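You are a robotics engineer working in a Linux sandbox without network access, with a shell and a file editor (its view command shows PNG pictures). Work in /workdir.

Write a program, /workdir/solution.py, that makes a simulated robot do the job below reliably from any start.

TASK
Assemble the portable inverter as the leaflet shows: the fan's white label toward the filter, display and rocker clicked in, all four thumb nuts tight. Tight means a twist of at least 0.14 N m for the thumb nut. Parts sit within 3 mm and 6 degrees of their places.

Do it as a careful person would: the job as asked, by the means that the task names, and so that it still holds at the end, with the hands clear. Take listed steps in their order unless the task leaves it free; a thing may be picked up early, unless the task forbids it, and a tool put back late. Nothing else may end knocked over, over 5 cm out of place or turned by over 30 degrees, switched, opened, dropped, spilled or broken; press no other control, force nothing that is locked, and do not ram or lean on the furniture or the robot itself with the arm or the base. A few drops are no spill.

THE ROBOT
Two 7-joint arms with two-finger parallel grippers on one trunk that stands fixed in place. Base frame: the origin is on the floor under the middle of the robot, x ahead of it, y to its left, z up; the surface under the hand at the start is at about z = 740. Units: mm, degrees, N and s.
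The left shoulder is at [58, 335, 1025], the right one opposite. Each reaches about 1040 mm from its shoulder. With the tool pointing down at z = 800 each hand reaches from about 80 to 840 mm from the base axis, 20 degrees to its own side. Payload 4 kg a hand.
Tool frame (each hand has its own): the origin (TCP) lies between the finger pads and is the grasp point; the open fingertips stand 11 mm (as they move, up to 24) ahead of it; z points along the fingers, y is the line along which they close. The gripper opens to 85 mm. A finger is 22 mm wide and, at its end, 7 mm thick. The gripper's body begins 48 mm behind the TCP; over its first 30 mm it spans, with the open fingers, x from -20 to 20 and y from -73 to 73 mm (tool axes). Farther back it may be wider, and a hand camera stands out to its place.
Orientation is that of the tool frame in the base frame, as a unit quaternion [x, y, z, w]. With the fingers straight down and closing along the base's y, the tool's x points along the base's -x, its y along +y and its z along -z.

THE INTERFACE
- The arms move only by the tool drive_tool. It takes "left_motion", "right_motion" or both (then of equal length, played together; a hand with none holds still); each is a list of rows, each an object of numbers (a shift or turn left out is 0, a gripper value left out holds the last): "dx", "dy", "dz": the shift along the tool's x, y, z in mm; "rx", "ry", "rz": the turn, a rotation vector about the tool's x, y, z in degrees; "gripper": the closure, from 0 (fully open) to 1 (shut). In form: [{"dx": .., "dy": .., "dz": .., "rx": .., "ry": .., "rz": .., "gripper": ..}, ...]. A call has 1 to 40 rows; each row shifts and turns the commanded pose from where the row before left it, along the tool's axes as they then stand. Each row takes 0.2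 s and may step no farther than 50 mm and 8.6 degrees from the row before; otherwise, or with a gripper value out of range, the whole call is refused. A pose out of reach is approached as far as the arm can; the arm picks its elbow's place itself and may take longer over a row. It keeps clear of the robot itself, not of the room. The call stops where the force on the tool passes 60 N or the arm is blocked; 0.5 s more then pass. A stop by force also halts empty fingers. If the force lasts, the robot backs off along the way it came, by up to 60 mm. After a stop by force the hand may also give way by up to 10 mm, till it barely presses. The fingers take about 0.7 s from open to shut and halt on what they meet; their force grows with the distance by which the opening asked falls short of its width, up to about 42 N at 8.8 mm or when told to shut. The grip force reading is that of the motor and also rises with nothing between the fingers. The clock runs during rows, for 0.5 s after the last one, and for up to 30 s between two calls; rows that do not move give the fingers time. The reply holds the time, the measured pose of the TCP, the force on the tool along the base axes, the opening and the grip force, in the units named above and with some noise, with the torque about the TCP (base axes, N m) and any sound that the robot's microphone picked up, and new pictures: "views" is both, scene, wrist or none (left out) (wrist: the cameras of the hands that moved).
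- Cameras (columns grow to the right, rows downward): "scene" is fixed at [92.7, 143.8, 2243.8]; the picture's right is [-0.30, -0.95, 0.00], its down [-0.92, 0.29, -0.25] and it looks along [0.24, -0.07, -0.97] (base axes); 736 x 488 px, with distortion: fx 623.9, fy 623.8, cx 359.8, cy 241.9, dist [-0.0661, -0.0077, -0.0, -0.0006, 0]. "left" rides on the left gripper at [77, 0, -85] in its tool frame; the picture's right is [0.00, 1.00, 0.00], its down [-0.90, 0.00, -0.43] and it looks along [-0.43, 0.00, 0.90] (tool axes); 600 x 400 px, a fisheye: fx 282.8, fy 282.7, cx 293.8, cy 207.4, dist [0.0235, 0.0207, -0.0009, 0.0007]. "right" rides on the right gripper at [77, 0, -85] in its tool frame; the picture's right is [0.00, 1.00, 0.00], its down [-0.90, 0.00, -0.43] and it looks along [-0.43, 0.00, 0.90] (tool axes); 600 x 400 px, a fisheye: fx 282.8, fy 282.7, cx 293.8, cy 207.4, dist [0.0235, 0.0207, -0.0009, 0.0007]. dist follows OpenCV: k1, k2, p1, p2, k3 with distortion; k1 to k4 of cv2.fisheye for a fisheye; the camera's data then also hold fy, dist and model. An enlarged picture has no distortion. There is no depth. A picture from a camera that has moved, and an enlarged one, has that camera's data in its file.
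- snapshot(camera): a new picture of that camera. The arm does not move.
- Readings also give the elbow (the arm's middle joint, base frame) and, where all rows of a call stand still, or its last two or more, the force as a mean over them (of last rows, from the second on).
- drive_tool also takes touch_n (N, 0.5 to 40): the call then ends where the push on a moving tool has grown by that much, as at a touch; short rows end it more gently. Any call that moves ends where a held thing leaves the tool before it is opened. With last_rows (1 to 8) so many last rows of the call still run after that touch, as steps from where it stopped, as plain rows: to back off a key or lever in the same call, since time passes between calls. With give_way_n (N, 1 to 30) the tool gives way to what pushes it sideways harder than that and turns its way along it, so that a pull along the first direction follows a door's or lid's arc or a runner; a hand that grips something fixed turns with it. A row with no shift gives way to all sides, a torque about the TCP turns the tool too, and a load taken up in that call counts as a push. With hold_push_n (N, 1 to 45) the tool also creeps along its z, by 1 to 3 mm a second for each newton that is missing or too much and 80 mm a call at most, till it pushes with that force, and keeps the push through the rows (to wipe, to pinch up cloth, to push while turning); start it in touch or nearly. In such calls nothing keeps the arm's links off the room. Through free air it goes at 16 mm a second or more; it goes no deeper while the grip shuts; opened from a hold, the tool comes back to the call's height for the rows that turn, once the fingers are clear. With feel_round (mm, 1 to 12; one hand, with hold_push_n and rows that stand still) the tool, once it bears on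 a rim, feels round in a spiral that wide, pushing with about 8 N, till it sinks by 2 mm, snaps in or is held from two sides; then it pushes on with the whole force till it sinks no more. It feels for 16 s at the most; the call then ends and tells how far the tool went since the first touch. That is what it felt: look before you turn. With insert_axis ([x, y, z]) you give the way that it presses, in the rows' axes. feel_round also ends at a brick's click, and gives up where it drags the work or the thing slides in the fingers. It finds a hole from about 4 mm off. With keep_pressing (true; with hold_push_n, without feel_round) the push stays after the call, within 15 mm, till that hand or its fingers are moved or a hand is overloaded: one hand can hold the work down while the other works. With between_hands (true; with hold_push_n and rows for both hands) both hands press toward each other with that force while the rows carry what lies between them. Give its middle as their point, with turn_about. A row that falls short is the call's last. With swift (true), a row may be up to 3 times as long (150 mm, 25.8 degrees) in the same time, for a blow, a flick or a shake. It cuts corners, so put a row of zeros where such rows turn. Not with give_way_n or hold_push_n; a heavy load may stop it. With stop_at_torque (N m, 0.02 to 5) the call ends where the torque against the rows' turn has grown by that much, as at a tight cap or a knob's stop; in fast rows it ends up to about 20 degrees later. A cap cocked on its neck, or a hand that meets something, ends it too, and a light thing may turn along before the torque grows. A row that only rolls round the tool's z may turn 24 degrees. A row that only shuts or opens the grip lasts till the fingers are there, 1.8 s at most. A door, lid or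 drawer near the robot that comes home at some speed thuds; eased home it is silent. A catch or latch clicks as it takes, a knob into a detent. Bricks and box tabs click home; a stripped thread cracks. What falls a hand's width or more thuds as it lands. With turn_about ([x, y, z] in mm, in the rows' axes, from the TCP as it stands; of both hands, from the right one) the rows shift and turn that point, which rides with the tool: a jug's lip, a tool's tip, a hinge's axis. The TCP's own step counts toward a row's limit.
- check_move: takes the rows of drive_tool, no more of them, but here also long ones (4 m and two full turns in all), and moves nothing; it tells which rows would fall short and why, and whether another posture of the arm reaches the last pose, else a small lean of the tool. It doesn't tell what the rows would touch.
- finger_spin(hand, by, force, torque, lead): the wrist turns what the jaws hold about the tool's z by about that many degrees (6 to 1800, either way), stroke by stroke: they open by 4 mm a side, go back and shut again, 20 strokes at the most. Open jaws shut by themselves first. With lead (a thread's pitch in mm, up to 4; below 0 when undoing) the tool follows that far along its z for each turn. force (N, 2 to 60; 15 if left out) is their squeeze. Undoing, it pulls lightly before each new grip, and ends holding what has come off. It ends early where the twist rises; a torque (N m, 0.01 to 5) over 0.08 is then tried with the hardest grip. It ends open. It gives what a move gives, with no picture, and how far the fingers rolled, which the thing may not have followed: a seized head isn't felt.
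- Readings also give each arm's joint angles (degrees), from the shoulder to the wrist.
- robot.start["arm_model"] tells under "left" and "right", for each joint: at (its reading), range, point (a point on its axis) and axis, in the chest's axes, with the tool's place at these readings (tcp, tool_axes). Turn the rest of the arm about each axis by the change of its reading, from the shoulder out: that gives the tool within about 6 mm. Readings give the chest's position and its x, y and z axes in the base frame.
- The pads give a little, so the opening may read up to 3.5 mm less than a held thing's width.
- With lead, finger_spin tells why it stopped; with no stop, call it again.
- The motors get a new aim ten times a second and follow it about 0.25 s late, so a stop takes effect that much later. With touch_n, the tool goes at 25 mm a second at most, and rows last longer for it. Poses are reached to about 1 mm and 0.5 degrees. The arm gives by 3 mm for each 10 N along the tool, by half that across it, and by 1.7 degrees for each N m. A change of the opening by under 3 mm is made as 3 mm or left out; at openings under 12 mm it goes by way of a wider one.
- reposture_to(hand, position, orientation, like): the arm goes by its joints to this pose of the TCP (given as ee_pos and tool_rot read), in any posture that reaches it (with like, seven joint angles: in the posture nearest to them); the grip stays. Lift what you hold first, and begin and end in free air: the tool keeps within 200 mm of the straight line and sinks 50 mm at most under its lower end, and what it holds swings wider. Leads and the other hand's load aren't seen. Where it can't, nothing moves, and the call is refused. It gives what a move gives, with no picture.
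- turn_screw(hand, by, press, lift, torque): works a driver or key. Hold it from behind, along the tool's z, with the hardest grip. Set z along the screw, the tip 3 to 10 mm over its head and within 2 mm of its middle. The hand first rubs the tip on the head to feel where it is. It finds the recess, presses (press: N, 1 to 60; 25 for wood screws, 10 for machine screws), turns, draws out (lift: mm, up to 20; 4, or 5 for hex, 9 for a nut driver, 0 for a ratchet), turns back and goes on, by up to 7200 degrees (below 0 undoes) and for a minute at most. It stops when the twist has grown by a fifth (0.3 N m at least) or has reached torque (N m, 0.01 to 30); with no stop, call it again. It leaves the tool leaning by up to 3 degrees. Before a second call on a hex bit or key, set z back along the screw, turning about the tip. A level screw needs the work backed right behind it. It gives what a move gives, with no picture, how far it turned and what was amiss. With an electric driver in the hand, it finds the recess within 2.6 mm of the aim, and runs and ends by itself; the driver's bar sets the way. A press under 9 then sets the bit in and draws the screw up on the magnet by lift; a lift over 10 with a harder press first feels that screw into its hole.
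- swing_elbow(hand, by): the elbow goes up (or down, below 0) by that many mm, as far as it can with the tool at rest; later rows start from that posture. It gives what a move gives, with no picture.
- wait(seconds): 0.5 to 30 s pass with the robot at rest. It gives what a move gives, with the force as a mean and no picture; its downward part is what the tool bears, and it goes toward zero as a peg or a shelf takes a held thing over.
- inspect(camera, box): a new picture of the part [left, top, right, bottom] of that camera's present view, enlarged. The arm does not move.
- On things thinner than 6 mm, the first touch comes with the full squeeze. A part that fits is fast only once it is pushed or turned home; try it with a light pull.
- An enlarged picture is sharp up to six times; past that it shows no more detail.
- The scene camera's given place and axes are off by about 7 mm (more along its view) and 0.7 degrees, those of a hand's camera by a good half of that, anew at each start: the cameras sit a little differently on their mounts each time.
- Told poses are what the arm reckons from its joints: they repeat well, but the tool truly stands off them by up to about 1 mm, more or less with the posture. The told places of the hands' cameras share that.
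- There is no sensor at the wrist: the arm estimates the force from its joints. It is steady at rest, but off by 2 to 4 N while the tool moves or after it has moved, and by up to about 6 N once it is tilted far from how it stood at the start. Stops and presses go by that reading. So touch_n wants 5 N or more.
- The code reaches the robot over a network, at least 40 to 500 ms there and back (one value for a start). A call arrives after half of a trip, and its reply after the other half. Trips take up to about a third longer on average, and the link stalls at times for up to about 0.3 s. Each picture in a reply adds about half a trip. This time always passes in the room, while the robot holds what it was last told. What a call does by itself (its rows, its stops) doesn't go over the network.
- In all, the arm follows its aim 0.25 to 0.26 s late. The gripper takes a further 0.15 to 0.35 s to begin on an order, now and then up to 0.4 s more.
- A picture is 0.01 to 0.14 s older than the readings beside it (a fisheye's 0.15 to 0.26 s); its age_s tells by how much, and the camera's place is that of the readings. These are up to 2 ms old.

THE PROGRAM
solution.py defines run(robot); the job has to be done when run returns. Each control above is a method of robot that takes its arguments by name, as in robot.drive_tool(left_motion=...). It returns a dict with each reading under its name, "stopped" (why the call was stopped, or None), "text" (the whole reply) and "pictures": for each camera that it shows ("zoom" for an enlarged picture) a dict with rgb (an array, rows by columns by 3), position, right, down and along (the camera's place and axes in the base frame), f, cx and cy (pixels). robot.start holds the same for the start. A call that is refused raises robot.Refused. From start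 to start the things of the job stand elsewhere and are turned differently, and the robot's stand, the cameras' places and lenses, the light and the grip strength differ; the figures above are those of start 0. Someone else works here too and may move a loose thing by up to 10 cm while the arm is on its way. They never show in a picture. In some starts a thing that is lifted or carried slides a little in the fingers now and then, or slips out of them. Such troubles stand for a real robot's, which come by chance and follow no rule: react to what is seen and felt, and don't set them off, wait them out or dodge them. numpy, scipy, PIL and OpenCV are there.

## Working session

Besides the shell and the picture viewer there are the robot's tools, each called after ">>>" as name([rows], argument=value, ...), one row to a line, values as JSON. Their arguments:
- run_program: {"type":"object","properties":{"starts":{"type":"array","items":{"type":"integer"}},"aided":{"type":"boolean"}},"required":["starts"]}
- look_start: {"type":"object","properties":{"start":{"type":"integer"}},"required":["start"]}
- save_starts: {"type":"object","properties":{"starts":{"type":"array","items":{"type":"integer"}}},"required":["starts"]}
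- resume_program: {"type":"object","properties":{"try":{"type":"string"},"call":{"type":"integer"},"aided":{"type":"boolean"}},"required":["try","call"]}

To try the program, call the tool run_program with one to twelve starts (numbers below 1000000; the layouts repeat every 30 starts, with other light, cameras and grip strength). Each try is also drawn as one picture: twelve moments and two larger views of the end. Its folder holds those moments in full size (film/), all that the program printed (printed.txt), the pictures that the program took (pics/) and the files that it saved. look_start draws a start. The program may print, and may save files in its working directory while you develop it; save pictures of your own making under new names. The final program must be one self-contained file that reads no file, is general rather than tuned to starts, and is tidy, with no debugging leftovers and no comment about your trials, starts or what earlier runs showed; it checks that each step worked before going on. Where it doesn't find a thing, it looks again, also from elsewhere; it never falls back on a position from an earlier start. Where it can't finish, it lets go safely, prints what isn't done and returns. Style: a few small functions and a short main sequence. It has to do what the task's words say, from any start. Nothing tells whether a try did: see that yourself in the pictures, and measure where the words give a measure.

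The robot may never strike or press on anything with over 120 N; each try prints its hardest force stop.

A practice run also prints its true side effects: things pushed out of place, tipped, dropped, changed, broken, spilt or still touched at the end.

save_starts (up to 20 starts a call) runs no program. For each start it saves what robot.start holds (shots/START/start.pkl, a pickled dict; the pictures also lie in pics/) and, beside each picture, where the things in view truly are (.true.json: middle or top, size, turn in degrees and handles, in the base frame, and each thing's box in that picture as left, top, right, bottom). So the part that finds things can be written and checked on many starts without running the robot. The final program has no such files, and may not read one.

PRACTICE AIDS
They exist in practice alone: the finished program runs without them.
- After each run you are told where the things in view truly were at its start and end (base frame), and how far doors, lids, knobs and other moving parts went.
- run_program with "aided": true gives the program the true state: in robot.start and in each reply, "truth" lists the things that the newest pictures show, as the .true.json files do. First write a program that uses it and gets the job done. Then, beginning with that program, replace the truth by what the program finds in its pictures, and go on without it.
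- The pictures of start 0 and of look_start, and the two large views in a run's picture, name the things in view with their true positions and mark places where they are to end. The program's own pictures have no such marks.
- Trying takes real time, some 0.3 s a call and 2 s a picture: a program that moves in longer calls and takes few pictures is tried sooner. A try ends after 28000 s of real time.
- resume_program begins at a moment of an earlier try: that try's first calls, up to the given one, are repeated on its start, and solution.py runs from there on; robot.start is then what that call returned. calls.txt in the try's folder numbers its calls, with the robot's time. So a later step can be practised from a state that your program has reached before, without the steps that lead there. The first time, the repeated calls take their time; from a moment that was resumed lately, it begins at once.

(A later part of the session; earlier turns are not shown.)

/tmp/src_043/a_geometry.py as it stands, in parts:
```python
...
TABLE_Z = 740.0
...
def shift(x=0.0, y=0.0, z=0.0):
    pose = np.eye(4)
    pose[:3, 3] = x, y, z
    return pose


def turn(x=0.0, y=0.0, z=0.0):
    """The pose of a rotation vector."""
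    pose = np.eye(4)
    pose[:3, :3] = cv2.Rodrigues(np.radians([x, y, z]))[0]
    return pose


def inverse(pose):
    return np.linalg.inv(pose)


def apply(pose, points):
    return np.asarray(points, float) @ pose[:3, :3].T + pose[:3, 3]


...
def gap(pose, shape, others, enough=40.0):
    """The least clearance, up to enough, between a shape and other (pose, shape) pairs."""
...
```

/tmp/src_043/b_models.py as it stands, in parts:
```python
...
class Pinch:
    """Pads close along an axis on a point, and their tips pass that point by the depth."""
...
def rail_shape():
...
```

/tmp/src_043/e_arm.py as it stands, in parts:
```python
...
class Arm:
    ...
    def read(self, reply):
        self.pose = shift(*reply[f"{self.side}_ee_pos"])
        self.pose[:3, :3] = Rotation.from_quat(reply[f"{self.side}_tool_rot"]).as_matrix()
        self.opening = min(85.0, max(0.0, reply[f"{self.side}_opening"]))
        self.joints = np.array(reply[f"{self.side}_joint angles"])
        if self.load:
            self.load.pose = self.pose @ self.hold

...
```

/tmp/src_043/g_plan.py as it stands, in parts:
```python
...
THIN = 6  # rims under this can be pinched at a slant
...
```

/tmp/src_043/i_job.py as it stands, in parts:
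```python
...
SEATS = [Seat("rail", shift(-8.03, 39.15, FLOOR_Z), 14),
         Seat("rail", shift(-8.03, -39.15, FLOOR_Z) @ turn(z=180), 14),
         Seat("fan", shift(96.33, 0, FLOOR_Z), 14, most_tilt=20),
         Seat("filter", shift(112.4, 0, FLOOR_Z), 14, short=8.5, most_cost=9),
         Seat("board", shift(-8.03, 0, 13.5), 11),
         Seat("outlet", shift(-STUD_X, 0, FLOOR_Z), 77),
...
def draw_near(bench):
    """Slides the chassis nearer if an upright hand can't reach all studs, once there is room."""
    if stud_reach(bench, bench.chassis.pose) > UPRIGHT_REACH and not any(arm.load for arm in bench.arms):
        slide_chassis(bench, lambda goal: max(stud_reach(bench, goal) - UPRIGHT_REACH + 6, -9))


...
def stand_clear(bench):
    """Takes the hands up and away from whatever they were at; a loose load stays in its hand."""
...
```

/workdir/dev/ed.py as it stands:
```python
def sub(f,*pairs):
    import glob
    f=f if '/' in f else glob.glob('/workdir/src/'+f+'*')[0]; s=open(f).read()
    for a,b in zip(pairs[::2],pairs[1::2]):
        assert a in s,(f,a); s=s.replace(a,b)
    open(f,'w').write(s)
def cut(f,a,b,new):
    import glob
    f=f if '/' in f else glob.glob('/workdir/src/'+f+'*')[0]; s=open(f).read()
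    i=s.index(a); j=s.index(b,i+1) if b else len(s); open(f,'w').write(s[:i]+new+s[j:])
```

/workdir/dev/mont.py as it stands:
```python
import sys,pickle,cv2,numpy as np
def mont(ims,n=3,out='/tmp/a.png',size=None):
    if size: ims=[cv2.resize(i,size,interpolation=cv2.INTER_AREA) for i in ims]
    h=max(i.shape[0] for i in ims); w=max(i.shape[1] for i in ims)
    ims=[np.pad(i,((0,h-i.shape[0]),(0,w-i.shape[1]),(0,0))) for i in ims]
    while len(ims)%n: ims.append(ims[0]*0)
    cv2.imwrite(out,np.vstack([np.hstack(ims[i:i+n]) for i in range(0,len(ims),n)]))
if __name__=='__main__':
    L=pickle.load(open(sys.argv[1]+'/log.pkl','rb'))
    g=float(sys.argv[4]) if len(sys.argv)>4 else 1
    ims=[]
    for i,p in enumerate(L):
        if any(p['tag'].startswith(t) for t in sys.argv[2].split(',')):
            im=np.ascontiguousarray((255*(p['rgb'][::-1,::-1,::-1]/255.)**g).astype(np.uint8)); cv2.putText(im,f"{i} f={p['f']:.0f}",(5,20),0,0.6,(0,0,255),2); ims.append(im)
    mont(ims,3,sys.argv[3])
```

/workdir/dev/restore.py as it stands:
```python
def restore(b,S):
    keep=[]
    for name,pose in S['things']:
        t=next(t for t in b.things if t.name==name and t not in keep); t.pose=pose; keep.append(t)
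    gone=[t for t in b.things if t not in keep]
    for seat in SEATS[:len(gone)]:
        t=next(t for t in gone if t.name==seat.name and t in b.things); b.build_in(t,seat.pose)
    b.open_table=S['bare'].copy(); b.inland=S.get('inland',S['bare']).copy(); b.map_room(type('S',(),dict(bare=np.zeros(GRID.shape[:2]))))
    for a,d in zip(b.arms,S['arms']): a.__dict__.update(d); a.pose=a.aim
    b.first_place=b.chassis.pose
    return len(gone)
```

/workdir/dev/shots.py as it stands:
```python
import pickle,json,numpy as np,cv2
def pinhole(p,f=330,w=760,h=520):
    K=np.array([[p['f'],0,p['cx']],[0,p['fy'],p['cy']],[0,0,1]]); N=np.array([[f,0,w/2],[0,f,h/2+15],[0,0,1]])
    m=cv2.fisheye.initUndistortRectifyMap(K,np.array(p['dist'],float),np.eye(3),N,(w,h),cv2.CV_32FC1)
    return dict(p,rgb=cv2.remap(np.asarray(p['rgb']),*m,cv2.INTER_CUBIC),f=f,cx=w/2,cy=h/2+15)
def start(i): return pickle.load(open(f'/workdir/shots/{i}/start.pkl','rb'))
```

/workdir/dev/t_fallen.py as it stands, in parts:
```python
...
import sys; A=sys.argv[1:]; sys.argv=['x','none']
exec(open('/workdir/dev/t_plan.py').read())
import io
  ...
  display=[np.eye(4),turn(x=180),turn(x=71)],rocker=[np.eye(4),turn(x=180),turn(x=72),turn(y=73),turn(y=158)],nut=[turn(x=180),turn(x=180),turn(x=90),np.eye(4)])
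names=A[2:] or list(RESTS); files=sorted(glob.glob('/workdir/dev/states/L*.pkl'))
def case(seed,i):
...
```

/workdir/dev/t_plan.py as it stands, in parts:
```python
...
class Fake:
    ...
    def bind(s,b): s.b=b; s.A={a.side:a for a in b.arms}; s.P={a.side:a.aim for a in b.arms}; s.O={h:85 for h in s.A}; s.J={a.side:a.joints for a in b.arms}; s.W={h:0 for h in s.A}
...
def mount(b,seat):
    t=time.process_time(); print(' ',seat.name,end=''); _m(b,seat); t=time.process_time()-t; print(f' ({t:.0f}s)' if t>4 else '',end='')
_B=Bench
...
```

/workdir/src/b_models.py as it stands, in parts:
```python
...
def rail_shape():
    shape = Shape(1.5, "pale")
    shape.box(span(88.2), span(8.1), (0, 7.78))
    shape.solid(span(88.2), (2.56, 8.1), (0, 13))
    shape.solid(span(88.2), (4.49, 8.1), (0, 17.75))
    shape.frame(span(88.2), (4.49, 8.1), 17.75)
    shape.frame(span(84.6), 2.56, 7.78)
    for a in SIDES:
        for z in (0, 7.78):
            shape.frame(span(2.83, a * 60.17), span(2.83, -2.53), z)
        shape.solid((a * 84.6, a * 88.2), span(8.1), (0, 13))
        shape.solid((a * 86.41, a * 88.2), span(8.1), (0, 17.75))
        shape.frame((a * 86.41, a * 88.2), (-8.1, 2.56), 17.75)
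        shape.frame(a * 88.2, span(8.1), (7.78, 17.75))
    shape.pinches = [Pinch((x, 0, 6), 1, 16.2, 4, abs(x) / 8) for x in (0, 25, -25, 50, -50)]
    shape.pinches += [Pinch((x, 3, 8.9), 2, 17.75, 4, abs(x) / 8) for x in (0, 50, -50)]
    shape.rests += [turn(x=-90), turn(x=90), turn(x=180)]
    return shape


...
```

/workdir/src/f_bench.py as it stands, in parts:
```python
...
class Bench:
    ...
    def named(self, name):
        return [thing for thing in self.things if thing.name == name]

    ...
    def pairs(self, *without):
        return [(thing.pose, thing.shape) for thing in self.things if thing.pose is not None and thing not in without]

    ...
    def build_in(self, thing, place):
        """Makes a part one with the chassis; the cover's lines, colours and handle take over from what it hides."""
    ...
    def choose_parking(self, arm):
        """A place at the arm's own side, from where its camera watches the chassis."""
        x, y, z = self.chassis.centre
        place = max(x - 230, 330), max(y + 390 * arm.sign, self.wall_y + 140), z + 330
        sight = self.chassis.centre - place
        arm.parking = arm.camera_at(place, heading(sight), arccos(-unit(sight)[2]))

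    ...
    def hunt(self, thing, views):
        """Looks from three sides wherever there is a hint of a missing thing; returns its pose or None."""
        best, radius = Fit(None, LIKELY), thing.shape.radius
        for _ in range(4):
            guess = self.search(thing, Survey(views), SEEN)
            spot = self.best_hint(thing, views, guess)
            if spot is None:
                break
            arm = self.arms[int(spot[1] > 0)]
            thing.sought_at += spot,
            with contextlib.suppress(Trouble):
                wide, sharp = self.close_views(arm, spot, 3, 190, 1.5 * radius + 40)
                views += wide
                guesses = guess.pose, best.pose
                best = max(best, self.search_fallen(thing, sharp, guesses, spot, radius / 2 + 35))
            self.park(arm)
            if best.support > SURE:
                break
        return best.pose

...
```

```bash
cd /workdir && cat src/e_arm.py; cat dev/hook.py
```

```text
# ---------------------------------------------------------------- the arms

UPPER_ARM, FOREARM, WRIST_TO_TCP = 421.0, 314.5, 309.5
DOWN = turn(y=180)
GIVE = 0.3  # mm that an arm yields for each newton
LOST = "left the tool"
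WIDE_BOX = [124, 0, 464, 340]
PAD_BOXES = [[115, 225, 255, 365], [335, 225, 475, 365]]


def rows_between(start, end, step):
    distance, angle = apart(start, end)
    count = max(1, math.ceil(distance / step), math.ceil(angle / min(6, step)))
    spin = rotation_of(inverse(start) @ end) / count
    shifts = [(end - start)[:3, 3] @ (start @ turn(*spin * i))[:3, :3] / count for i in range(count)]
    return [dict(zip(("dx", "dy", "dz", "rx", "ry", "rz"), map(float, (*part, *spin)))) for part in shifts]


class Arm:
    def __init__(self, robot, side, sign, clicks):
        self.robot, self.side, self.clicks = robot, side, clicks
        self.sign, self.signs = sign, np.array([-sign, 1, sign, 1, sign, 1, sign])
        self.shoulder = np.array([60.0, 330 * sign, 1025])
        self.load = self.grip = self.hold = None  # the thing in the hand, and its pose there
        self.read(robot.start)
        self.aim = self.parking = self.pose
        self.lens = robot.start["pictures"][side]
        self.mount = inverse(self.pose) @ camera_pose(self.lens)
        self.mount_error, self.table_tint = np.eye(4), None

    def read(self, reply):
        self.pose = shift(*reply[f"{self.side}_ee_pos"])
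        self.pose[:3, :3] = Rotation.from_quat(reply[f"{self.side}_tool_rot"]).as_matrix()
        self.opening = min(85.0, max(0.0, reply[f"{self.side}_opening"]))
        self.joints = np.array(reply[f"{self.side}_joint angles"])
        if self.load:
            self.load.pose = self.pose @ self.hold

    def call(self, control, **arguments):
        reply = getattr(self.robot, control)(**arguments)
        self.read(reply)
        self.clicks += [sound for sound in ("snap", "click") if sound in str(reply.get("heard"))]
        if reply["stopped"] or control in ("reposture_to", "finger_spin"):
            self.aim = self.pose
        if self.load and (LOST in (reply["stopped"] or "") or self.opening < 0.5):
            thing, self.load = self.load, None
            thing.lose()
            raise Trouble(f"the {thing.name} slipped from the fingers")
        return reply

    def posture(self, pose):
        """Joint angles for a pose with the elbow straight over the arm's line, or None."""
        reach = apply(pose, (0, 0, -WRIST_TO_TCP)) - self.shoulder
        length = math.hypot(*reach)
        if not 300 < length < 729 or reach[0] < 130:
            return None
        swing = heading(reach)
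        off_line = arccos((UPPER_ARM ** 2 + length ** 2 - FOREARM ** 2) / (2 * UPPER_ARM * length))
        lift = arccos(reach[2] / length) - off_line
        elbow = arccos((length ** 2 - UPPER_ARM ** 2 - FOREARM ** 2) / (2 * UPPER_ARM * FOREARM))
        hand = turn(y=-lift - elbow) @ turn(z=-swing) @ pose
        for way in SIDES:
            twist, bend = heading(way * hand[:, 2]), way * arccos(hand[2, 2])
            roll = -heading(way * hand[2])
            if abs(twist) < 135 and abs(bend) < 112 and abs(roll) < 168:
                return self.signs * (swing, lift, 0, elbow, twist, bend, roll)
        return None

    def pose_at(self, joints):
        pose = shift(*self.shoulder)
        lengths = 0, 0, UPPER_ARM, FOREARM, 0, 0, WRIST_TO_TCP
        for axis, angle, length in zip("zyzyzyz", self.signs * joints, lengths):
            pose = pose @ turn(**{axis: angle}) @ shift(z=length)
        return pose @ turn(z=180)

    def strain(self, *poses):
        """A cost that grows near the joints' limits; inf if the wrist would have to flip between the poses."""
        postures = [self.posture(pose) for pose in poses]
        if any(joints is None for joints in postures) or np.ptp(postures, 0).max() > 70:
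            return math.inf
        _, _, _, elbow, twist, bend, roll = np.abs(postures).T
        excesses = [35 - elbow, elbow - 115, (twist - 70) / 3, 25 - bend, bend - 100, (roll - 140) / 2]
        return np.maximum(0, excesses).sum(0).max() / 6

    def bodies(self, pose=None):
        """The hand and its load as (pose, shape) pairs."""
        pose = self.pose if pose is None else pose
        return [(pose, hand_shape(round(self.opening)))] + ([(pose @ self.hold, self.load.shape)] if self.load else [])

    def drive(self, rows, **options):
        return self.call("drive_tool", **{f"{self.side}_motion": rows}, **options)

    def feel_to(self, pose, step=3.0, touch=8.0):
        """Goes straight to a pose; tells why it stopped short, if it did."""
        rows = rows_between(self.aim, pose, step)
        for first in range(0, len(rows), 40):
            stopped = self.drive(rows[first:first + 40], **({"touch_n": touch} if touch else {}))["stopped"]
            if stopped:
                return stopped
        self.aim = pose
        return None

    def move_to(self, pose, step=25.0):
        """Goes straight to a pose in free air, making up for what a push before took from the way."""
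        for _ in range(3):
            stopped = self.feel_to(pose, step, touch=None)
            if stopped and LOST not in stopped:
                raise Trouble(f"the {self.side} arm was {stopped}")
            if apart(self.pose, pose)[0] < 3:
                return
            self.aim = self.pose
        raise Trouble(f"the {self.side} arm falls short")

    def push_down(self, force, **options):
        reply = self.drive([{}] * 8, hold_push_n=force, insert_axis=(-self.aim[2, :3]).tolist(), **options)
        self.aim = self.pose if reply["stopped"] else shift(z=-GIVE * force) @ self.pose

    def swing_to(self, pose, halvings=2):
        """Goes to a pose by the joints, in two halves where the robot finds no way."""
        joints, orientation = self.posture(pose), Rotation.from_matrix(pose[:3, :3]).as_quat()
        if joints is None:
            raise Trouble(f"the {self.side} arm falls short")
        try:
            stopped = self.call("reposture_to", hand=self.side, position=pose[:3, 3].tolist(),
                                orientation=orientation.tolist(), like=joints.tolist())["stopped"]
        except self.robot.Refused:
            if not halvings:
                raise
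            self.swing_to(self.pose_at((self.joints + joints) / 2 * (1, 1, 0, 1, 1, 1, 1)), halvings - 1)
            self.swing_to(pose, halvings - 1)
            return
        if stopped:
            raise Trouble(f"the {self.side} arm was stopped: {stopped}")
        self.aim = pose

    def open_to(self, opening):
        if abs(min(opening, 85) - self.opening) > 1.5:
            self.drive([{"gripper": float(np.clip(1 - opening / 85, 0, 1))}])

    def inspect(self, box, with_fingers=False):
        self.call("wait", seconds=0.5)
        picture = self.robot.inspect(camera=self.side, box=box)["pictures"]["zoom"]
        view = View(picture, camera_pose(picture) @ self.mount_error, self.table_tint)
        if not with_fingers:
            view.block(self.pose, finger_shape(round(self.opening)))
        return view

    def view(self, point, radius):
        """An enlarged picture of what lies round a point."""
        local = apply(inverse(self.pose @ self.mount @ self.mount_error), point)
        angle = math.atan2(math.hypot(*local[:2]), local[2])
        centre = (self.lens["cx"], self.lens["cy"]) + self.lens["f"] * angle * unit(local[:2])
        half = int(np.clip(self.lens["f"] * math.atan(radius / math.hypot(*local)), 45, 170))
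        column, row = np.clip(centre, half, np.subtract((600, 400), half)).astype(int).tolist()
        view = self.inspect([column - half, row - half, column + half, row + half])
        view.shade = 0.5 * (math.hypot(*local) < 200)
        return view

    def camera_at(self, place, yaw, slant):
        """The pose that puts the camera at a place, looking that far off straight down."""
        pitch = arccos(self.mount[2, 2]) - slant
        return shift(*place) @ turn(z=yaw) @ DOWN @ turn(y=pitch) @ shift(*-self.mount[:3, 3])




# ======================= DEV HOOKS
import sys, os, time, pickle, traceback, re
np.set_printoptions(precision=2, suppress=True, linewidth=200)
def V6(T): return np.r_[T[:3,3], rotation_of(T)]
class Dev: n=0; t=0; bench=None; k=0; truth={}; close=[]; drawn={}
class Spy:
    def __init__(s, robot): s.r=robot; s.start=robot.start; s.Refused=robot.Refused
    def __getattr__(s, name):
        def call(**k):
            r=getattr(s.r,name)(**k); Dev.n+=1; Dev.t=r.get('time_s',Dev.t)
            h=k.get('hand') or ('left' if 'left_motion' in k else 'right' if 'right_motion' in k else None)
            extra=' | '.join(l for l in r['text'].split('\n') if l and not re.match(r'(time_s|left_|right_|chest|\w+ joints allow)',l))
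            if 'heard' in r['text']: print('HEARD',repr(r.get('heard')),[x for x in r if not x.startswith(('left','right'))])
            if h:
                rows=k.get(h+'_motion'); o={a:b for a,b in k.items() if not a.endswith('motion') and a not in('hand','position','orientation','like')}
                print(f"  #{Dev.n} t={Dev.t} {name[:6]} {h[0]} {len(rows) if rows else ''} {o or ''} p={r[h+'_ee_pos']} F={r[h+'_contact_force']} op={r[h+'_opening']}/{r[h+'_grasp_force']}", np.round(r[h+'_joint angles']).astype(int) if name[0] in 'rf' else '', 'STOP '+r['stopped'] if r['stopped'] else '', extra[:300])
            elif name=='wait' and 'sound' in r['text']: print('  wait',extra[:200])
            return r
        return call
def overlay(view,items,g=0.7,others=()):
    im=np.ascontiguousarray((255*(view.image[...,::-1]/255)**g).astype('u1'))
    for k,(pose,shape) in enumerate(items):
        P,W=marks_from(view,shape,pose); s=visible_marks(view,shape,pose,others)
        a=view.project(P[s]); t=unit(view.project(P[s]+0.1*W[s])-a)
        for u,v in zip(a,t): cv2.line(im,tuple(((u-2.5*v)*16).astype(int)),tuple(((u+2.5*v)*16).astype(int)),[(0,0,255),(0,255,0),(255,0,255),(0,255,255)][k%4],1,cv2.LINE_AA,4)
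    return np.ascontiguousarray(im[::-1,::-1])
def wrap(owner,name):
    def deco(f):
        if owner is None: old=globals()[name]; globals()[name]=lambda *a,**k:f(old,*a,**k)
        else: old=getattr(owner,name); setattr(owner,name,lambda *a,**k:f(old,*a,**k))
    return deco
@wrap(Arm,'inspect')
def _(old,arm,*a,**k):
    v=old(arm,*a,**k); v.n=Dev.n
    with open('views.pkl','ab') as f: pickle.dump(dict(n=Dev.n,side=arm.side,pose=v.pose,f=v.focal,c=v.centre,tint=v.table_tint,tool=arm.pose,opening=arm.opening,err=arm.mount_error,box=a[0]),f)
    return v
@wrap(None,'fit')
def _(old,views,shape,pose,spans,others=(),pivot=None):
    f=old(views,shape,pose,spans,others,pivot); who=sys._getframe(2).f_code.co_name
    if who not in('recognise','mount_error','<listcomp>'):
        name=next((t.name for t in Dev.bench.things if t.shape is shape),'?'); m=shift(*shape.middle)
        print(f"  FIT {who} {name} v{[v.n for v in views]} s={f.support:.2f} c={likeness(views,shape,f.pose,others):.2f} n={[int(visible_marks(v,shape,f.pose,others).sum()) for v in views]} d={V6(inverse(pose@m)@f.pose@m)}")
        for v in views: 
            if f.support>Dev.drawn.get((v.n,name),-1): Dev.drawn[v.n,name]=f.support; cv2.imwrite(f'ov/{v.n:03d}_{name}.jpg',overlay(v,[(f.pose,shape)],others=others))
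        with open('fits.pkl','ab') as o: pickle.dump(dict(name=name,views=[(v.n,v.pose,np.packbits(v.open>0)) for v in views],pose=pose,spans=spans,who=who,pivot=pivot,found=f.pose,others=[(p,s.boxes) for p,s in others]),o)
    return f
@wrap(Bench,'check')
def _(old,b,thing,views,pose,*a):
    f=old(b,thing,views,pose,*a); print(f"   check {thing.name} {apply(f.pose,thing.shape.middle).round()} {f.support:.2f}"); return f
@wrap(Bench,'hunt')
def _(old,b,thing,views):
    print('HUNT',thing.name,Dev.n); pickle.dump(state(b),open(f'hunt_{Dev.n}.pkl','wb')); p=old(b,thing,views); print('HUNTED',thing.name,None if p is None else (apply(p,thing.shape.middle).round(),p[2,:3])); 
    for v in Dev.close: cv2.imwrite(f'ov/{v.n:03d}_hunt.jpg',overlay(v,[] if p is None else [(p,thing.shape)]))
    Dev.close.clear(); return p
@wrap(Bench,'close_views')
def _(old,b,arm,point,*a):
    print('CLOSE',arm.side,point,Dev.n); v=old(b,arm,point,*a); Dev.close+=v[-1]*int(arm.mount_error[:3,3].any()); return v
@wrap(None,'mount_error')
def _(old,*a):
    try: e=old(*a); print('MOUNT',V6(e)); return e
    finally: print('MOUNTINFO',getattr(mount_error,'info',None))
@wrap(Bench,'__init__')
def _(old,b,robot): old(b,robot); Dev.bench=b
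@wrap(Bench,'identify')
def _(old,b,views):
    old(b,views)
    print('SURVEY',Dev.n,'wall',b.wall_y,[(t.name,None if t.pose is None else t.centre.round().astype(int).tolist()) for t in b.things])
    for v in views: cv2.imwrite(f'ov/{v.n:03d}_survey.jpg',overlay(v,b.pairs()))
def state(b):
    return dict(things=[(t.name,t.pose) for t in b.things],bare=b.open_table,inland=b.inland,wall=b.wall_y,room=b.room[0][1].boxes,arms=[dict(mount_error=a.mount_error,table_tint=a.table_tint,parking=a.parking,aim=a.aim,mount=a.mount,joints=a.joints,lens={k:a.lens[k] for k in('f','cx','cy')}) for a in b.arms])
@wrap(None,'mount')
def _(old,b,seat):
    i=[s is seat for s in SEATS].index(True)
    print(f'== STEP {i} {seat.name} call={Dev.n} t={Dev.t} real={time.time()-Dev.t0:.0f} cpu={time.process_time():.0f}')
    pickle.dump(state(b),open(f'state_{Dev.n}.pkl','wb')); return old(b,seat)
@wrap(None,'fetch')
def _(old,b,thing,*a,**k):
    pickle.dump(state(b),open(f'fetch_{Dev.n}.pkl','wb')); return old(b,thing,*a,**k)
@wrap(None,'pick_up')
def _(old,b,thing,take):
    T=thing.pose@take.tool
    print(f'TAKE {thing.name} {take.arm.side} w={take.grip.width} tilt={arccos(-T[2,2]):.0f} cost={take.cost:.1f} lean={take.lean} grip={V6(take.grip.pose)}'); return old(b,thing,take)
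@wrap(None,'seat_error')
def _(old,b,arm,thing,place):
    e=old(b,arm,thing,place); print(f'ERROR {thing.name} {e[0]:.2f} {e[1]:.2f}'); return e
@wrap(None,'lower')
def _(old,b,arm,seat,place):
    ok=old(b,arm,seat,place); print(f'HEIGHT {seat.name} {ok}',V6(inverse(b.chassis.pose@place)@arm.load.pose),'hold',V6(arm.grip.pose@arm.hold)); return ok
@wrap(None,'stand_clear')
def _(old,b):
    if sys.exc_info()[0]: print('WHERE',' > '.join(f.name for f in traceback.extract_tb(sys.exc_info()[2]) if f.name not in('_','<lambda>')))
    return old(b)
@wrap(None,'run')
def _(old,robot):
    out=sys.stdout; sys.stdout=open('log.txt','w',buffering=1); os.makedirs('ov',exist_ok=True); Dev.t0=time.time(); cv2.setNumThreads(1)
    try: old(Spy(robot))
    except Exception: traceback.print_exc(file=sys.stdout); print(traceback.format_exc()[-60:],file=out)
    print(f'== END call={Dev.n} t={Dev.t} real={time.time()-Dev.t0:.0f} cpu={time.process_time():.0f}')
@wrap(None,'comes_free')
def _(old,b,arm):
    n=Dev.n; r=old(b,arm)
    if Dev.n>n: print('GOT free' if r else 'GOT STUCK',arm.load.name)
    return r
```

```bash
cd /workdir && export OMP_NUM_THREADS=1 OPENBLAS_NUM_THREADS=1 && grep -n "THIN" src/*.py && cat dev/t_plan.py && grep -h "^HUNTED rail" runs/046*/log.txt | head -50
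```

```text
src/g_plan.py:4:THIN = 6  # rims under this can be pinched at a slant
src/g_plan.py:34:        return self.grip.width + 12 * math.tan(math.radians(abs(self.lean))) * (self.grip.width < THIN)
src/g_plan.py:49:            cost = pinch.cost + abs(aside) + abs(slant) / 5 * (pinch.width < THIN)
src/g_plan.py:93:                   if grip.cost <= most_cost and (abs(lean) <= 8 or grip.width < THIN)
src/h_steps.py:108:    pads, rock = arm.pose @ shift(z=tip_z(arm.opening) - 5), 2 * (arm.grip.width > THIN)
# offline kinematic run of the whole job from a run's first state: python dev/t_plan.py RUN...
exec(open('/workdir/dev/lib.py').read())
import traceback
class Fake:
    start=shot_start(0)
    class Refused(Exception): pass
    def __init__(s): s.t=0
    def bind(s,b): s.b=b; s.A={a.side:a for a in b.arms}; s.P={a.side:a.aim for a in b.arms}; s.O={h:85 for h in s.A}; s.J={a.side:a.joints for a in b.arms}; s.W={h:0 for h in s.A}
    def reply(s,**k):
        r=dict(stopped=None,text='',heard='snap')
        for h in s.A: r.update({h+'_ee_pos':s.P[h][:3,3],h+'_tool_rot':Rotation.from_matrix(s.P[h][:3,:3]).as_quat(),h+'_opening':s.O[h],h+'_joint angles':s.J[h]})
        return r|k
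    def drive_tool(s,**k):
        h='left' if 'left_motion' in k else 'right'; a=s.A[h]; worst=9
        for r in k[h+'_motion']:
            s.t+=0.2
            if 'gripper' in r: s.O[h]=max(s.W[h],85*(1-r['gripper'])); s.W[h]=0; s.t+=1
            p=s.P[h]@shift(*[r.get(x,0) for x in('dx','dy','dz')])@turn(*[r.get(x,0) for x in('rx','ry','rz')])
            j=a.posture(p)
            if j is None: print(f'   !! {h} unreachable row',p[:3,3],[f.name for f in traceback.extract_stack()[3:-3]])
            else: s.J[h]=j
            s.P[h]=p
            worst=min(worst,gap(p,hand_shape(round(s.O[h])),s.b.pairs(a.load,s.b.other(a).load,CUR[0])+s.b.room+s.b.other(a).bodies()[:1]))
        if worst<0: print(f'   !! {h} hand gap {worst:.1f}',[f.name for f in traceback.extract_stack()[3:-3]])
        s.t+=0.8; return s.reply()
    def reposture_to(s,hand,position,orientation,like):
        s.P[hand]=shift(*position); s.P[hand][:3,:3]=Rotation.from_quat(orientation).as_matrix(); s.t+=1+np.abs(np.array(like)-s.J[hand]).max()/20; s.J[hand]=np.array(like); return s.reply()
    def finger_spin(s,hand,**k): return s.reply(stopped='torque asked',**{'fingers rolled':2})
    def wait(s,seconds): s.t+=1.3; return s.reply()
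CUR=[None]
Arm.view=lambda arm,*a,**k:arm.call('wait',seconds=0.5) and None
Bench.refit=lambda *a,**k:None
Bench.survey=lambda b:print('   survey')
side_view=lambda *a:[]; check_label=lambda *a:None; visible_marks=lambda *a:np.zeros(1); fit=lambda v,s,p,*a:Fit(p,1.0)
def seat_error(b,arm,thing,place):
    arm.open_to(60); h=thing.pose[2,3]-(b.chassis.pose@place)[2,3]
    if thing.name=='nut' or getattr(thing,'looked',0): return 0,0
    thing.looked=1; return 0,max(h,3*(thing.name in('display','rocker')))
_c=close_on
def close_on(thing,hold):
    arm,grip=hold.arm,hold.grip
    if abs(hold.lean)>8: print(' LEAN',hold.lean,apply(grip.pose,(0,0,17)).round(),grip.pose[:3,2],round(hold.cost),end='')
    arm.robot.W[arm.side]=grip.width; CUR[0]=thing; print(f' [{arm.side[0]} w{grip.width:.0f} t{arccos(-arm.pose[2,2]):.0f} e{arm.joints[3]:.0f}',end=''); _c(thing,hold)
_l=let_go
def let_go(arm): print(f' > t{arccos(-arm.pose[2,2]):.0f} e{arm.joints[3]:.0f} j{arm.joints[6]:.0f}{" air" if arm.pose[2,3]>930 else ""}]',end=''); _l(arm)
_m=mount
def mount(b,seat):
    t=time.process_time(); print(' ',seat.name,end=''); _m(b,seat); t=time.process_time()-t; print(f' ({t:.0f}s)' if t>4 else '',end='')
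_B=Bench
_p=persist
def persist(b,step,tries=1): return _p(b,step,1)
for r in sys.argv[1:] or ['*']:
  for d in sorted(glob.glob(f'/workdir/dev/states/L{r}.pkl')):
    R=Fake(); b=_B(R); restore(b,pickle.load(open(d,'rb'))); R.bind(b); Bench=lambda robot:b
    for a in b.arms: b.choose_parking(a)
    print(d[-7:-4],end=''); run(R)
HUNTED rail (array([490., 134., 751.]), array([-0.  , -0.92, -0.4 ]))
HUNTED rail (array([490., 134., 748.]), array([ 0., -1.,  0.]))
HUNTED rail (array([432.,  77., 748.]), array([-0.  , -1.  ,  0.02]))
HUNTED rail (array([432.,  75., 748.]), array([ 0.  , -1.  ,  0.02]))
HUNTED rail (array([552., -54., 762.]), array([ 0.09, -0.01,  1.  ]))
HUNTED rail (array([606., -31., 748.]), array([ 0., -1.,  0.]))
HUNTED rail (array([593., -23., 749.]), array([ 0.  ,  0.18, -0.98]))
HUNTED rail (array([490., -65., 755.]), array([-0.  ,  0.02,  1.  ]))
HUNTED rail (array([456., -82., 749.]), array([-0.  ,  0.14, -0.99]))
HUNTED rail (array([472., -97., 751.]), array([-0.  , -0.9 , -0.44]))
HUNTED rail (array([577.,  47., 752.]), array([ 0.  , -0.87, -0.48]))
HUNTED rail (array([575.,  47., 748.]), array([ 0., -1.,  0.]))
HUNTED rail (array([570.,  62., 749.]), array([0., 0., 1.]))
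HUNTED rail (array([523.,  44., 755.]), array([-0.  ,  0.01,  1.  ]))
HUNTED rail (array([418.,  58., 751.]), array([-0.  , -0.94, -0.33]))
HUNTED rail (array([419.,  58., 748.]), array([ 0., -1.,  0.]))
HUNTED rail (array([506.,  61., 755.]), array([0.  , 0.02, 1.  ]))
HUNTED rail (array([416.,  88., 749.]), array([0., 0., 1.]))
HUNTED rail (array([693.,  35., 751.]), array([-0.  , -0.92, -0.4 ]))
HUNTED rail (array([692.,  34., 748.]), array([ 0.  , -1.  ,  0.02]))
HUNTED rail (array([696.,  34., 748.]), array([ 0., -1.,  0.]))
HUNTED rail (array([622.,  25., 761.]), array([0.08, 0.01, 1.  ]))
HUNTED rail (array([697., 153., 748.]), array([ 0., -1.,  0.]))
HUNTED rail (array([697., 153., 748.]), array([ 0., -1.,  0.]))
HUNTED rail (array([664., 146., 751.]), array([ 0.  , -0.89, -0.45]))
HUNTED rail (array([665., 146., 751.]), array([-0.  , -0.9 , -0.43]))
HUNTED rail (array([505.,  92., 754.]), array([-0.  ,  0.01,  1.  ]))
HUNTED rail (array([463.,  93., 755.]), array([0., 0., 1.]))
HUNTED rail (array([463.,  93., 755.]), array([ 0.  , -0.01,  1.  ]))
HUNTED rail (array([371.,  42., 749.]), array([0., 0., 1.]))
HUNTED rail (array([508.,  80., 755.]), array([0.  , 0.01, 1.  ]))
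HUNTED rail (array([540.,  87., 755.]), array([-0.  ,  0.02,  1.  ]))
HUNTED rail (array([637., 103., 749.]), array([0., 0., 1.]))
HUNTED rail (array([681.,  24., 754.]), array([0.01, 0.02, 1.  ]))
HUNTED rail (array([705.,  17., 751.]), array([ 0.  , -0.89, -0.45]))
HUNTED rail (array([705.,  17., 751.]), array([ 0.  , -0.89, -0.45]))
HUNTED rail (array([705.,  17., 751.]), array([ 0.  , -0.9 , -0.44]))
HUNTED rail (array([710., 147., 754.]), array([-0.  , -1.  , -0.01]))
HUNTED rail (array([720., 146., 750.]), array([-0.  , -0.94, -0.35]))
HUNTED rail (array([720., 146., 750.]), array([ 0.  , -0.94, -0.35]))
HUNTED rail (array([720., 146., 750.]), array([-0.  , -0.94, -0.35]))
```

```bash
cd /workdir && export OMP_NUM_THREADS=1 OPENBLAS_NUM_THREADS=1 && cat > /tmp/rel.py <<'E'
exec(open('/workdir/dev/lib.py').read())
for d in sorted(glob.glob('runs/046*/')):
    for f in sorted(glob.glob(d+'fetch_*.pkl'),key=lambda f:int(f.split('_')[-1][:-4])):
        S=pickle.load(open(f,'rb')); ch=S['things'][0][1]
        for n,p in S['things']:
            if n=='rail' and p is not None and p[2,2]<0.9:
                r=inverse(ch)@p
                print(f[5:], apply(r,rail_shape().middle).round(1), 'x',r[:3,0].round(2),'z',r[:3,2].round(2))
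E
python /tmp/rel.py | head -60; for d in runs/046*/; do echo $d; grep -E "^DROP|^HUNTED|^Trouble|^TAKE" $d/log.txt | cut -c1-130 | head -40; done | head -150
```

```text
046_start390/fetch_102.pkl [-8.1 64.6 11. ] x [ 1.  0. -0.] z [-0.    0.92 -0.4 ]
046_start390/fetch_161.pkl [-7.3 98.1  8.3] x [ 1.   -0.04 -0.  ] z [0.04 1.   0.  ]
046_start390/fetch_243.pkl [-64.  157.    7.8] x [-0.74  0.68  0.  ] z [-0.68 -0.74  0.02]
046_start390/fetch_296.pkl [-65.2 157.1   9. ] x [-0.73  0.68  0.  ] z [-0.68 -0.73  0.02]
046_start393/fetch_185.pkl [ 1.7 81.8  8.1] x [1.   0.04 0.  ] z [-0.04  1.    0.  ]
046_start393/fetch_264.pkl [-10.8  72.9   8.6] x [ 1. -0.  0.] z [ 0.   -0.18 -0.98]
046_start393/fetch_455.pkl [ -4.1 -76.6   8.7] x [-1.   -0.05 -0.  ] z [-0.01  0.14 -0.99]
046_start393/fetch_578.pkl [-11.1 -63.4  11. ] x [-1.  0. -0.] z [-0.   -0.9  -0.44]
046_start396/fetch_119.pkl [-7.2 62.8 11.7] x [1. 0. 0.] z [-0.    0.87 -0.48]
046_start396/fetch_178.pkl [-18.6  90.4   8.1] x [1.   0.03 0.  ] z [-0.03  1.   -0.  ]
046_start396/fetch_424.pkl [ -7.8 -67.1  10.7] x [-1. -0. -0.] z [ 0.   -0.94 -0.33]
046_start396/fetch_481.pkl [   5.  -125.5    8.4] x [-1.    0.02 -0.  ] z [-0.02 -1.    0.  ]
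046_start402/fetch_104.pkl [-7.7 64.8 10.8] x [ 1. -0. -0.] z [-0.    0.92 -0.4 ]
046_start402/fetch_163.pkl [ 6.3 92.5  6.6] x [ 1.   -0.05 -0.  ] z [0.05 1.   0.02]
046_start402/fetch_215.pkl [ 6.9 96.3  7.6] x [ 1.   -0.04 -0.  ] z [ 0.04  1.   -0.  ]
046_start403/fetch_104.pkl [-8.  65.   8.1] x [1. 0. 0.] z [-0.  1.  0.]
046_start403/fetch_183.pkl [-17.8  95.    8.5] x [1.   0.05 0.  ] z [-0.05  1.   -0.  ]
046_start403/fetch_262.pkl [-7.8 63.1 11. ] x [1. 0. 0.] z [ 0.    0.89 -0.45]
046_start403/fetch_302.pkl [-7.7 63.3 11.2] x [ 1.  0. -0.] z [-0.    0.9  -0.43]
046_start411/fetch_202.pkl [-7.2 63.7 11.3] x [ 1. -0. -0.] z [-0.    0.89 -0.45]
046_start411/fetch_240.pkl [-8.1 63.5 10.7] x [ 1.   -0.    0.01] z [ 0.    0.89 -0.45]
046_start411/fetch_280.pkl [-7.5 63.9 10.7] x [ 1. -0.  0.] z [ 0.    0.9  -0.44]
046_start416/fetch_120.pkl [-8.7 55.6 13.5] x [ 1.    0.02 -0.  ] z [-0.02  1.   -0.01]
046_start416/fetch_206.pkl [-8.9 65.3 10.2] x [ 1. -0. -0.] z [ 0.    0.94 -0.35]
046_start416/fetch_244.pkl [-9.  65.4 10.3] x [1. 0. 0.] z [ 0.    0.94 -0.35]
046_start416/fetch_284.pkl [-9.  65.4 10.4] x [ 1.  0. -0.] z [-0.    0.94 -0.35]
runs/046_start390/
TAKE rail left w=16.2 tilt=0 cost=0.0 lean=0 grip=[  0.     0.    26.25 180.     0.    -0.  ]
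DROP rail 23 [514.56 132.93 777.24]
Trouble: the rail was let fall
HUNTED rail (array([490., 134., 751.]), array([-0.  , -0.92, -0.4 ]))
Trouble: no hand gets at the rail
HUNTED rail (array([490., 134., 748.]), array([ 0., -1.,  0.]))
TAKE rail right w=17.75 tilt=15 cost=4.1 lean=0 grip=[-55.96 -19.23   8.9   15.7  119.27 119.27]
TAKE rail left w=17.75 tilt=9 cost=3.6 lean=0 grip=[-55.96 -19.23   8.9   15.7  119.27 119.27]
Trouble: the fingers did not close on the rail
HUNTED rail (array([432.,  77., 748.]), array([-0.  , -1.  ,  0.02]))
TAKE rail right w=17.75 tilt=1 cost=3.1 lean=0 grip=[ 50.   -17.21   8.9    0.   127.28 127.28]
Trouble: the rail slipped from the fingers
HUNTED rail (array([432.,  75., 748.]), array([ 0.  , -1.  ,  0.02]))
TAKE rail right w=17.75 tilt=1 cost=3.1 lean=0 grip=[ 50.   -17.21   8.9    0.   127.28 127.28]
DROP rail 52 [549.2  133.   805.75]
Trouble: the rail was let fall
runs/046_start393/
HUNTED louvre (array([ 536., -405.,  756.]), array([ 0.99, -0.02,  0.11]))
TAKE rail right w=16.2 tilt=0 cost=0.0 lean=0 grip=[  0.     0.    26.25 180.     0.    -0.  ]
DROP rail 124 [553.06 -53.23 879.03]
Trouble: the rail was let fall
HUNTED rail (array([552., -54., 762.]), array([ 0.09, -0.01,  1.  ]))
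TAKE rail right w=16.2 tilt=5 cost=0.2 lean=0 grip=[  0.     0.    26.25 180.     0.    -0.  ]
DROP rail 115 [583.68 -42.18 870.1 ]
Trouble: the rail was let fall
HUNTED rail (array([606., -31., 748.]), array([ 0., -1.,  0.]))
TAKE rail right w=17.75 tilt=15 cost=3.7 lean=0 grip=[  5.96 -19.23   8.9  -89.44 -11.77  11.77]
DROP rail 49 [562.32 -37.45 803.86]
Trouble: the rail was let fall
HUNTED rail (array([593., -23., 749.]), array([ 0.  ,  0.18, -0.98]))
TAKE rail left w=16.2 tilt=32 cost=7.6 lean=0 grip=[ 37.01   0.   -16.5    0.    30.     0.  ]
TAKE rail right w=16.2 tilt=0 cost=0.4 lean=0 grip=[ -0.     0.    26.25   0.   180.     0.  ]
DROP rail 58 [489.55 -64.79 813.07]
Trouble: the rail was let fall
HUNTED rail (array([490., -65., 755.]), array([-0.  ,  0.02,  1.  ]))
TAKE rail right w=16.2 tilt=1 cost=3.1 lean=0 grip=[ -0.     0.    26.25   0.   180.     0.  ]
DROP rail 109 [473.07 -69.42 863.78]
Trouble: the rail was let fall
HUNTED rail (array([456., -82., 749.]), array([-0.  ,  0.14, -0.99]))
TAKE rail right w=16.2 tilt=31 cost=6.1 lean=0 grip=[-12.01   0.   -16.5    0.   -30.     0.  ]
Trouble: the chassis is not where it should be
HUNTED chassis (array([534., -79., 786.]), array([0., 0., 1.]))
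DROP rail 77 [494.51 -88.11 830.45]
Trouble: the rail was let fall
HUNTED rail (array([472., -97., 751.]), array([-0.  , -0.9 , -0.44]))
Trouble: no hand gets at the rail
runs/046_start396/
HUNTED louvre (array([ 423., -333.,  744.]), array([-0.95, -0.01,  0.31]))
TAKE rail left w=16.2 tilt=0 cost=0.0 lean=0 grip=[ -0.     0.    26.25   0.   180.     0.  ]
DROP rail 90 [553.6   50.64 843.7 ]
Trouble: the rail was let fall
HUNTED rail (array([577.,  47., 752.]), array([ 0.  , -0.87, -0.48]))
Trouble: no hand gets at the rail
HUNTED rail (array([575.,  47., 748.]), array([ 0., -1.,  0.]))
TAKE rail right w=17.75 tilt=0 cost=3.1 lean=0 grip=[ 50.   -17.21   8.9  -90.    -0.     0.  ]
DROP rail 140 [555.24  53.84 894.68]
Trouble: the rail was let fall
HUNTED rail (array([570.,  62., 749.]), array([0., 0., 1.]))
TAKE rail left w=16.2 tilt=0 cost=2.9 lean=0 grip=[ -0.     0.    26.25   0.   180.     0.  ]
DROP rail 85 [522.47  44.07 840.19]
Trouble: the rail was let fall
HUNTED rail (array([523.,  44., 755.]), array([-0.  ,  0.01,  1.  ]))
TAKE rail right w=16.2 tilt=0 cost=2.7 lean=0 grip=[  0.     0.    26.25 180.     0.    -0.  ]
TAKE rail left w=16.2 tilt=0 cost=0.0 lean=0 grip=[  0.     0.    26.25 180.     0.    -0.  ]
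DROP rail 101 [445.15  54.36 855.84]
Trouble: the rail was let fall
HUNTED rail (array([418.,  58., 751.]), array([-0.  , -0.94, -0.33]))
Trouble: no hand gets at the rail
HUNTED rail (array([419.,  58., 748.]), array([ 0., -1.,  0.]))
TAKE rail right w=17.75 tilt=0 cost=3.1 lean=0 grip=[-50.   -17.21   8.9  -90.    -0.     0.  ]
DROP rail 68 [506.35  61.33 822.96]
Trouble: the rail was let fall
HUNTED rail (array([506.,  61., 755.]), array([0.  , 0.02, 1.  ]))
TAKE rail left w=16.2 tilt=1 cost=2.7 lean=0 grip=[  0.     0.    26.25 180.     0.    -0.  ]
DROP rail 117 [482.45  80.22 871.25]
Trouble: the rail was let fall
HUNTED rail (array([416.,  88., 749.]), array([0., 0., 1.]))
TAKE rail left w=16.2 tilt=0 cost=0.0 lean=0 grip=[  0.     0.    26.25 180.     0.    -0.  ]
TAKE fan right w=20 tilt=0 cost=0.0 lean=0 grip=[  0.     0.    68.13 127.28 127.28  -0.  ]
DROP fan 51 [532.72 -46.96 826.37]
Trouble: the fan was let fall
HUNTED fan (array([533., -46., 776.]), array([-0., -0.,  1.]))
TAKE fan right w=20 tilt=0 cost=0.0 lean=0 grip=[  0.     0.    68.13 127.28 127.28  -0.  ]
TAKE filter right w=3.8 tilt=0 cost=0.0 lean=0 grip=[  -0.     -0.     77.18 -127.28  127.28    0.  ]
DROP filter 52 [531.46 -62.3  826.94]
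Trouble: the filter was let fall
HUNTED filter (array([533., -62., 782.]), array([0.01, 0.25, 0.97]))
runs/046_start402/
TAKE rail right w=16.2 tilt=30 cost=9.6 lean=-4 grip=[  12.99    0.     28.5    -0.   -150.     -0.  ]
DROP rail 33 [667.56  32.06 788.22]
Trouble: the rail was let fall
HUNTED rail (array([693.,  35., 751.]), array([-0.  , -0.92, -0.4 ]))
Trouble: no hand gets at the rail
HUNTED rail (array([692.,  34., 748.]), array([ 0.  , -1.  ,  0.02]))
TAKE rail left w=17.75 tilt=1 cost=0.0 lean=0 grip=[ -0.   -17.21   8.9    0.   127.28 127.28]
Trouble: the fingers did not close on the rail
HUNTED rail (array([696.,  34., 748.]), array([ 0., -1.,  0.]))
TAKE rail left w=17.75 tilt=0 cost=3.1 lean=0 grip=[-50.   -17.21   8.9    0.   127.28 127.28]
DROP rail 117 [620.24  24.77 872.37]
Trouble: the rail was let fall
HUNTED rail (array([622.,  25., 761.]), array([0.08, 0.01, 1.  ]))
TAKE rail left w=16.2 tilt=5 cost=0.4 lean=0 grip=[ -0.     0.    26.25   0.   180.     0.  ]
DROP rail 92 [636.69  38.18 846.33]
Trouble: the rail was let fall
runs/046_start403/
TAKE rail left w=16.2 tilt=0 cost=0.0 lean=0 grip=[  0.     0.    26.25 180.     0.    -0.  ]
DROP rail 64 [670.78 153.44 818.66]
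Trouble: the rail was let fall
HUNTED rail (array([697., 153., 748.]), array([ 0., -1.,  0.]))
TAKE nut left w=22 tilt=15 cost=1.0 lean=0 grip=[   2.96   -5.12   29.07 -148.44   85.7    19.54]
Trouble: no hand gets at the rail
HUNTED rail (array([697., 153., 748.]), array([ 0., -1.,  0.]))
TAKE rail left w=17.75 tilt=15 cost=1.0 lean=0 grip=[ -5.96 -19.23   8.9   15.7  119.27 119.27]
DROP rail 42 [639.54 148.95 795.14]
Trouble: the rail was let fall
HUNTED rail (array([664., 146., 751.]), array([ 0.  , -0.89, -0.45]))
Trouble: no hand gets at the rail
HUNTED rail (array([665., 146., 751.]), array([-0.  , -0.9 , -0.43]))
Trouble: no hand gets at the rail
runs/046_start407/
HUNTED louvre (array([ 412., -183.,  744.]), array([-0.95, -0.  ,  0.31]))
HUNTED nut None
HUNTED nut None
TAKE rail right w=16.2 tilt=0 cost=1.5 lean=0 grip=[ -0.     0.    26.25   0.   180.     0.  ]
DROP rail 107 [503.75  93.41 861.96]
Trouble: the rail was let fall
HUNTED rail (array([505.,  92., 754.]), array([-0.  ,  0.01,  1.  ]))
HUNTED nut None
HUNTED nut None
TAKE rail left w=16.2 tilt=1 cost=3.0 lean=0 grip=[  0.     0.    26.25 180.     0.    -0.  ]
DROP rail 86 [462.83  91.93 840.29]
Trouble: the rail was let fall
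HUNTED rail (array([463.,  93., 755.]), array([0., 0., 1.]))
TAKE rail left w=16.2 tilt=0 cost=2.7 lean=0 grip=[  0.     0.    26.25 180.     0.    -0.  ]
DROP rail 66 [462.78  92.62 820.04]
Trouble: the rail was let fall
HUNTED rail (array([463.,  93., 755.]), array([ 0.  , -0.01,  1.  ]))
TAKE rail left w=16.2 tilt=0 cost=2.5 lean=0 grip=[  0.     0.    26.25 180.     0.    -0.  ]
TAKE rail left w=16.2 tilt=0 cost=0.0 lean=0 grip=[ -0.     0.    26.25   0.   180.     0.  ]
Trouble: the rail is not where it should be
HUNTED rail (array([371.,  42., 749.]), array([0., 0., 1.]))
TAKE rail left w=16.2 tilt=0 cost=0.0 lean=0 grip=[ -0.     0.    26.25   0.   180.     0.  ]
DROP rail 107 [531.99  78.83 860.87]
Trouble: the rail was let fall
HUNTED rail (array([508.,  80., 755.]), array([0.  , 0.01, 1.  ]))
TAKE rail left w=16.2 tilt=1 cost=2.8 lean=0 grip=[ -0.     0.    26.25   0.   180.     0.  ]
DROP rail 23 [541.29  87.32 777.25]
Trouble: the rail was let fall
HUNTED rail (array([540.,  87., 755.]), array([-0.  ,  0.02,  1.  ]))
```

```bash
cd /workdir && export OMP_NUM_THREADS=1 OPENBLAS_NUM_THREADS=1 && python - <<'E'
exec(open('dev/ed.py').read())
sub('b','''    shape.pinches += [Pinch((x, 3, 8.9), 2, 17.75, 4, abs(x) / 8) for x in (0, 50, -50)]
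''','''    for x in (0, 50, -50):
        shape.pinches += [Pinch((x, -3, 3.89), 2, 7.78, 4, abs(x) / 8), Pinch((x, 3, 8.9), 2, 17.75, 4, 6 + abs(x) / 8)]
''')
sub('f','''                views += wide
''','''                views[sweeps:] = views[sweeps:][-3:] + wide
''') if False else None
E
cat > dev/t_rail.py <<'E'
# offline: rail leaning on / lying by the chassis edge
import sys; A=sys.argv[1:]; sys.argv=['x','none']
exec(open('/workdir/dev/t_plan.py').read())
import io
if 'THIN' in os.environ: THIN=float(os.environ['THIN'])
files=sorted(glob.glob('/workdir/dev/states/L*.pkl'))
for f in files[int(A[0])::int(A[1])]:
  for k,(ang,y) in itertools.product((0,1),((-116,64),(-90,65))):
    R=Fake(); b=_B(R); restore(b,pickle.load(open(f,'rb'))); R.bind(b)
    for a in b.arms: b.choose_parking(a)
    for s in SEATS[:k]: b.build_in(b.named(s.name)[0],s.pose)
    with contextlib.redirect_stdout(io.StringIO()): draw_near(b); stand_clear(b)
    t=b.named('rail')[0]
    for o in b.named('rail')[1:]: o.name='spare'
    pose=b.chassis.pose@shift(-8)@turn(z=180*k)@shift(y=y)@turn(x=ang)@shift(*-t.shape.middle)
    t.last=t.pose; t.pose=shift(z=TABLE_Z-apply(pose,t.shape.corners)[:,2].min())@pose
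    if gap(t.pose,t.shape,b.pairs(t,b.chassis))<0: continue
    o=io.StringIO(); t0=time.process_time()
    with contextlib.redirect_stdout(o):
        try: mount(b,SEATS[k]); res='ok'
        except Trouble as e: res='FAIL '+str(e)+' @'+'>'.join(f.name for f in traceback.extract_tb(e.__traceback__)[-3:])
    s=o.getvalue(); print(res,f[-7:-4],k,ang,s.replace('\n','|')[:200],flush=True)
E
(timeout 560 python dev/t_rail.py 0 2 > /tmp/r0.txt 2>&1 &  timeout 560 python dev/t_rail.py 1 2 > /tmp/r1.txt 2>&1; wait); cat /tmp/r0.txt /tmp/r1.txt | cut -c1-190 | head -130
```

```text
Traceback (most recent call last):
  File "/workdir/dev/t_rail.py", line 20, in <module>
    try: mount(b,SEATS[k]); res='ok'
         ~~~~~^^^^^^^^^^^^
  File "<string>", line 48, in mount
  File "/workdir/solution.py", line 2190, in mount
    arm = give.arm
           ^^^^^^^
  File "/workdir/solution.py", line 1960, in fetch
    else:
        ^
  File "/workdir/solution.py", line 1919, in <lambda>
    if carry := best_tipping(bench, thing, takes):
                           ^^^^^^^^^^^^^^^^^^^^^^^
  File "/workdir/solution.py", line 1847, in hand_over
    bench.travel(giver, meeting @ inverse(giver.hold))
    ^^^^^^^^^^^^^^^^^^^^^^^^^^^
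  File "/workdir/solution.py", line 1808, in pick_up
    if apply(thing.pose, thing.shape.corners)[:, 2].min() < TABLE_Z + 3:  # its rim lies under the chassis
       ^^^^^^^^^^^^^^^^^^^^^^
  File "/workdir/solution.py", line 1794, in comes_free
    arm.move_to(shift(z=25) @ caught, 4)
             ^^^^^^^^^^^^
  File "/workdir/solution.py", line 1788, in steadiness
    return fit([view], chassis.shape, chassis.pose, flat(6, 2), bench.pairs(chassis)).support
    ^^^^^^^^^^
AttributeError: 'NoneType' object has no attribute 'block'
Traceback (most recent call last):
  File "/workdir/dev/t_rail.py", line 20, in <module>
    try: mount(b,SEATS[k]); res='ok'
         ~~~~~^^^^^^^^^^^^
  File "<string>", line 48, in mount
  File "/workdir/solution.py", line 2190, in mount
    arm = give.arm
           ^^^^^^^
  File "/workdir/solution.py", line 1960, in fetch
    else:
        ^
  File "/workdir/solution.py", line 1919, in <lambda>
    if carry := best_tipping(bench, thing, takes):
                           ^^^^^^^^^^^^^^^^^^^^^^^
  File "/workdir/solution.py", line 1847, in hand_over
    bench.travel(giver, meeting @ inverse(giver.hold))
    ^^^^^^^^^^^^^^^^^^^^^^^^^^^
  File "/workdir/solution.py", line 1808, in pick_up
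    if apply(thing.pose, thing.shape.corners)[:, 2].min() < TABLE_Z + 3:  # its rim lies under the chassis
       ^^^^^^^^^^^^^^^^^^^^^^
  File "/workdir/solution.py", line 1794, in comes_free
    arm.move_to(shift(z=25) @ caught, 4)
             ^^^^^^^^^^^^
  File "/workdir/solution.py", line 1788, in steadiness
    return fit([view], chassis.shape, chassis.pose, flat(6, 2), bench.pairs(chassis)).support
    ^^^^^^^^^^
AttributeError: 'NoneType' object has no attribute 'block'
```

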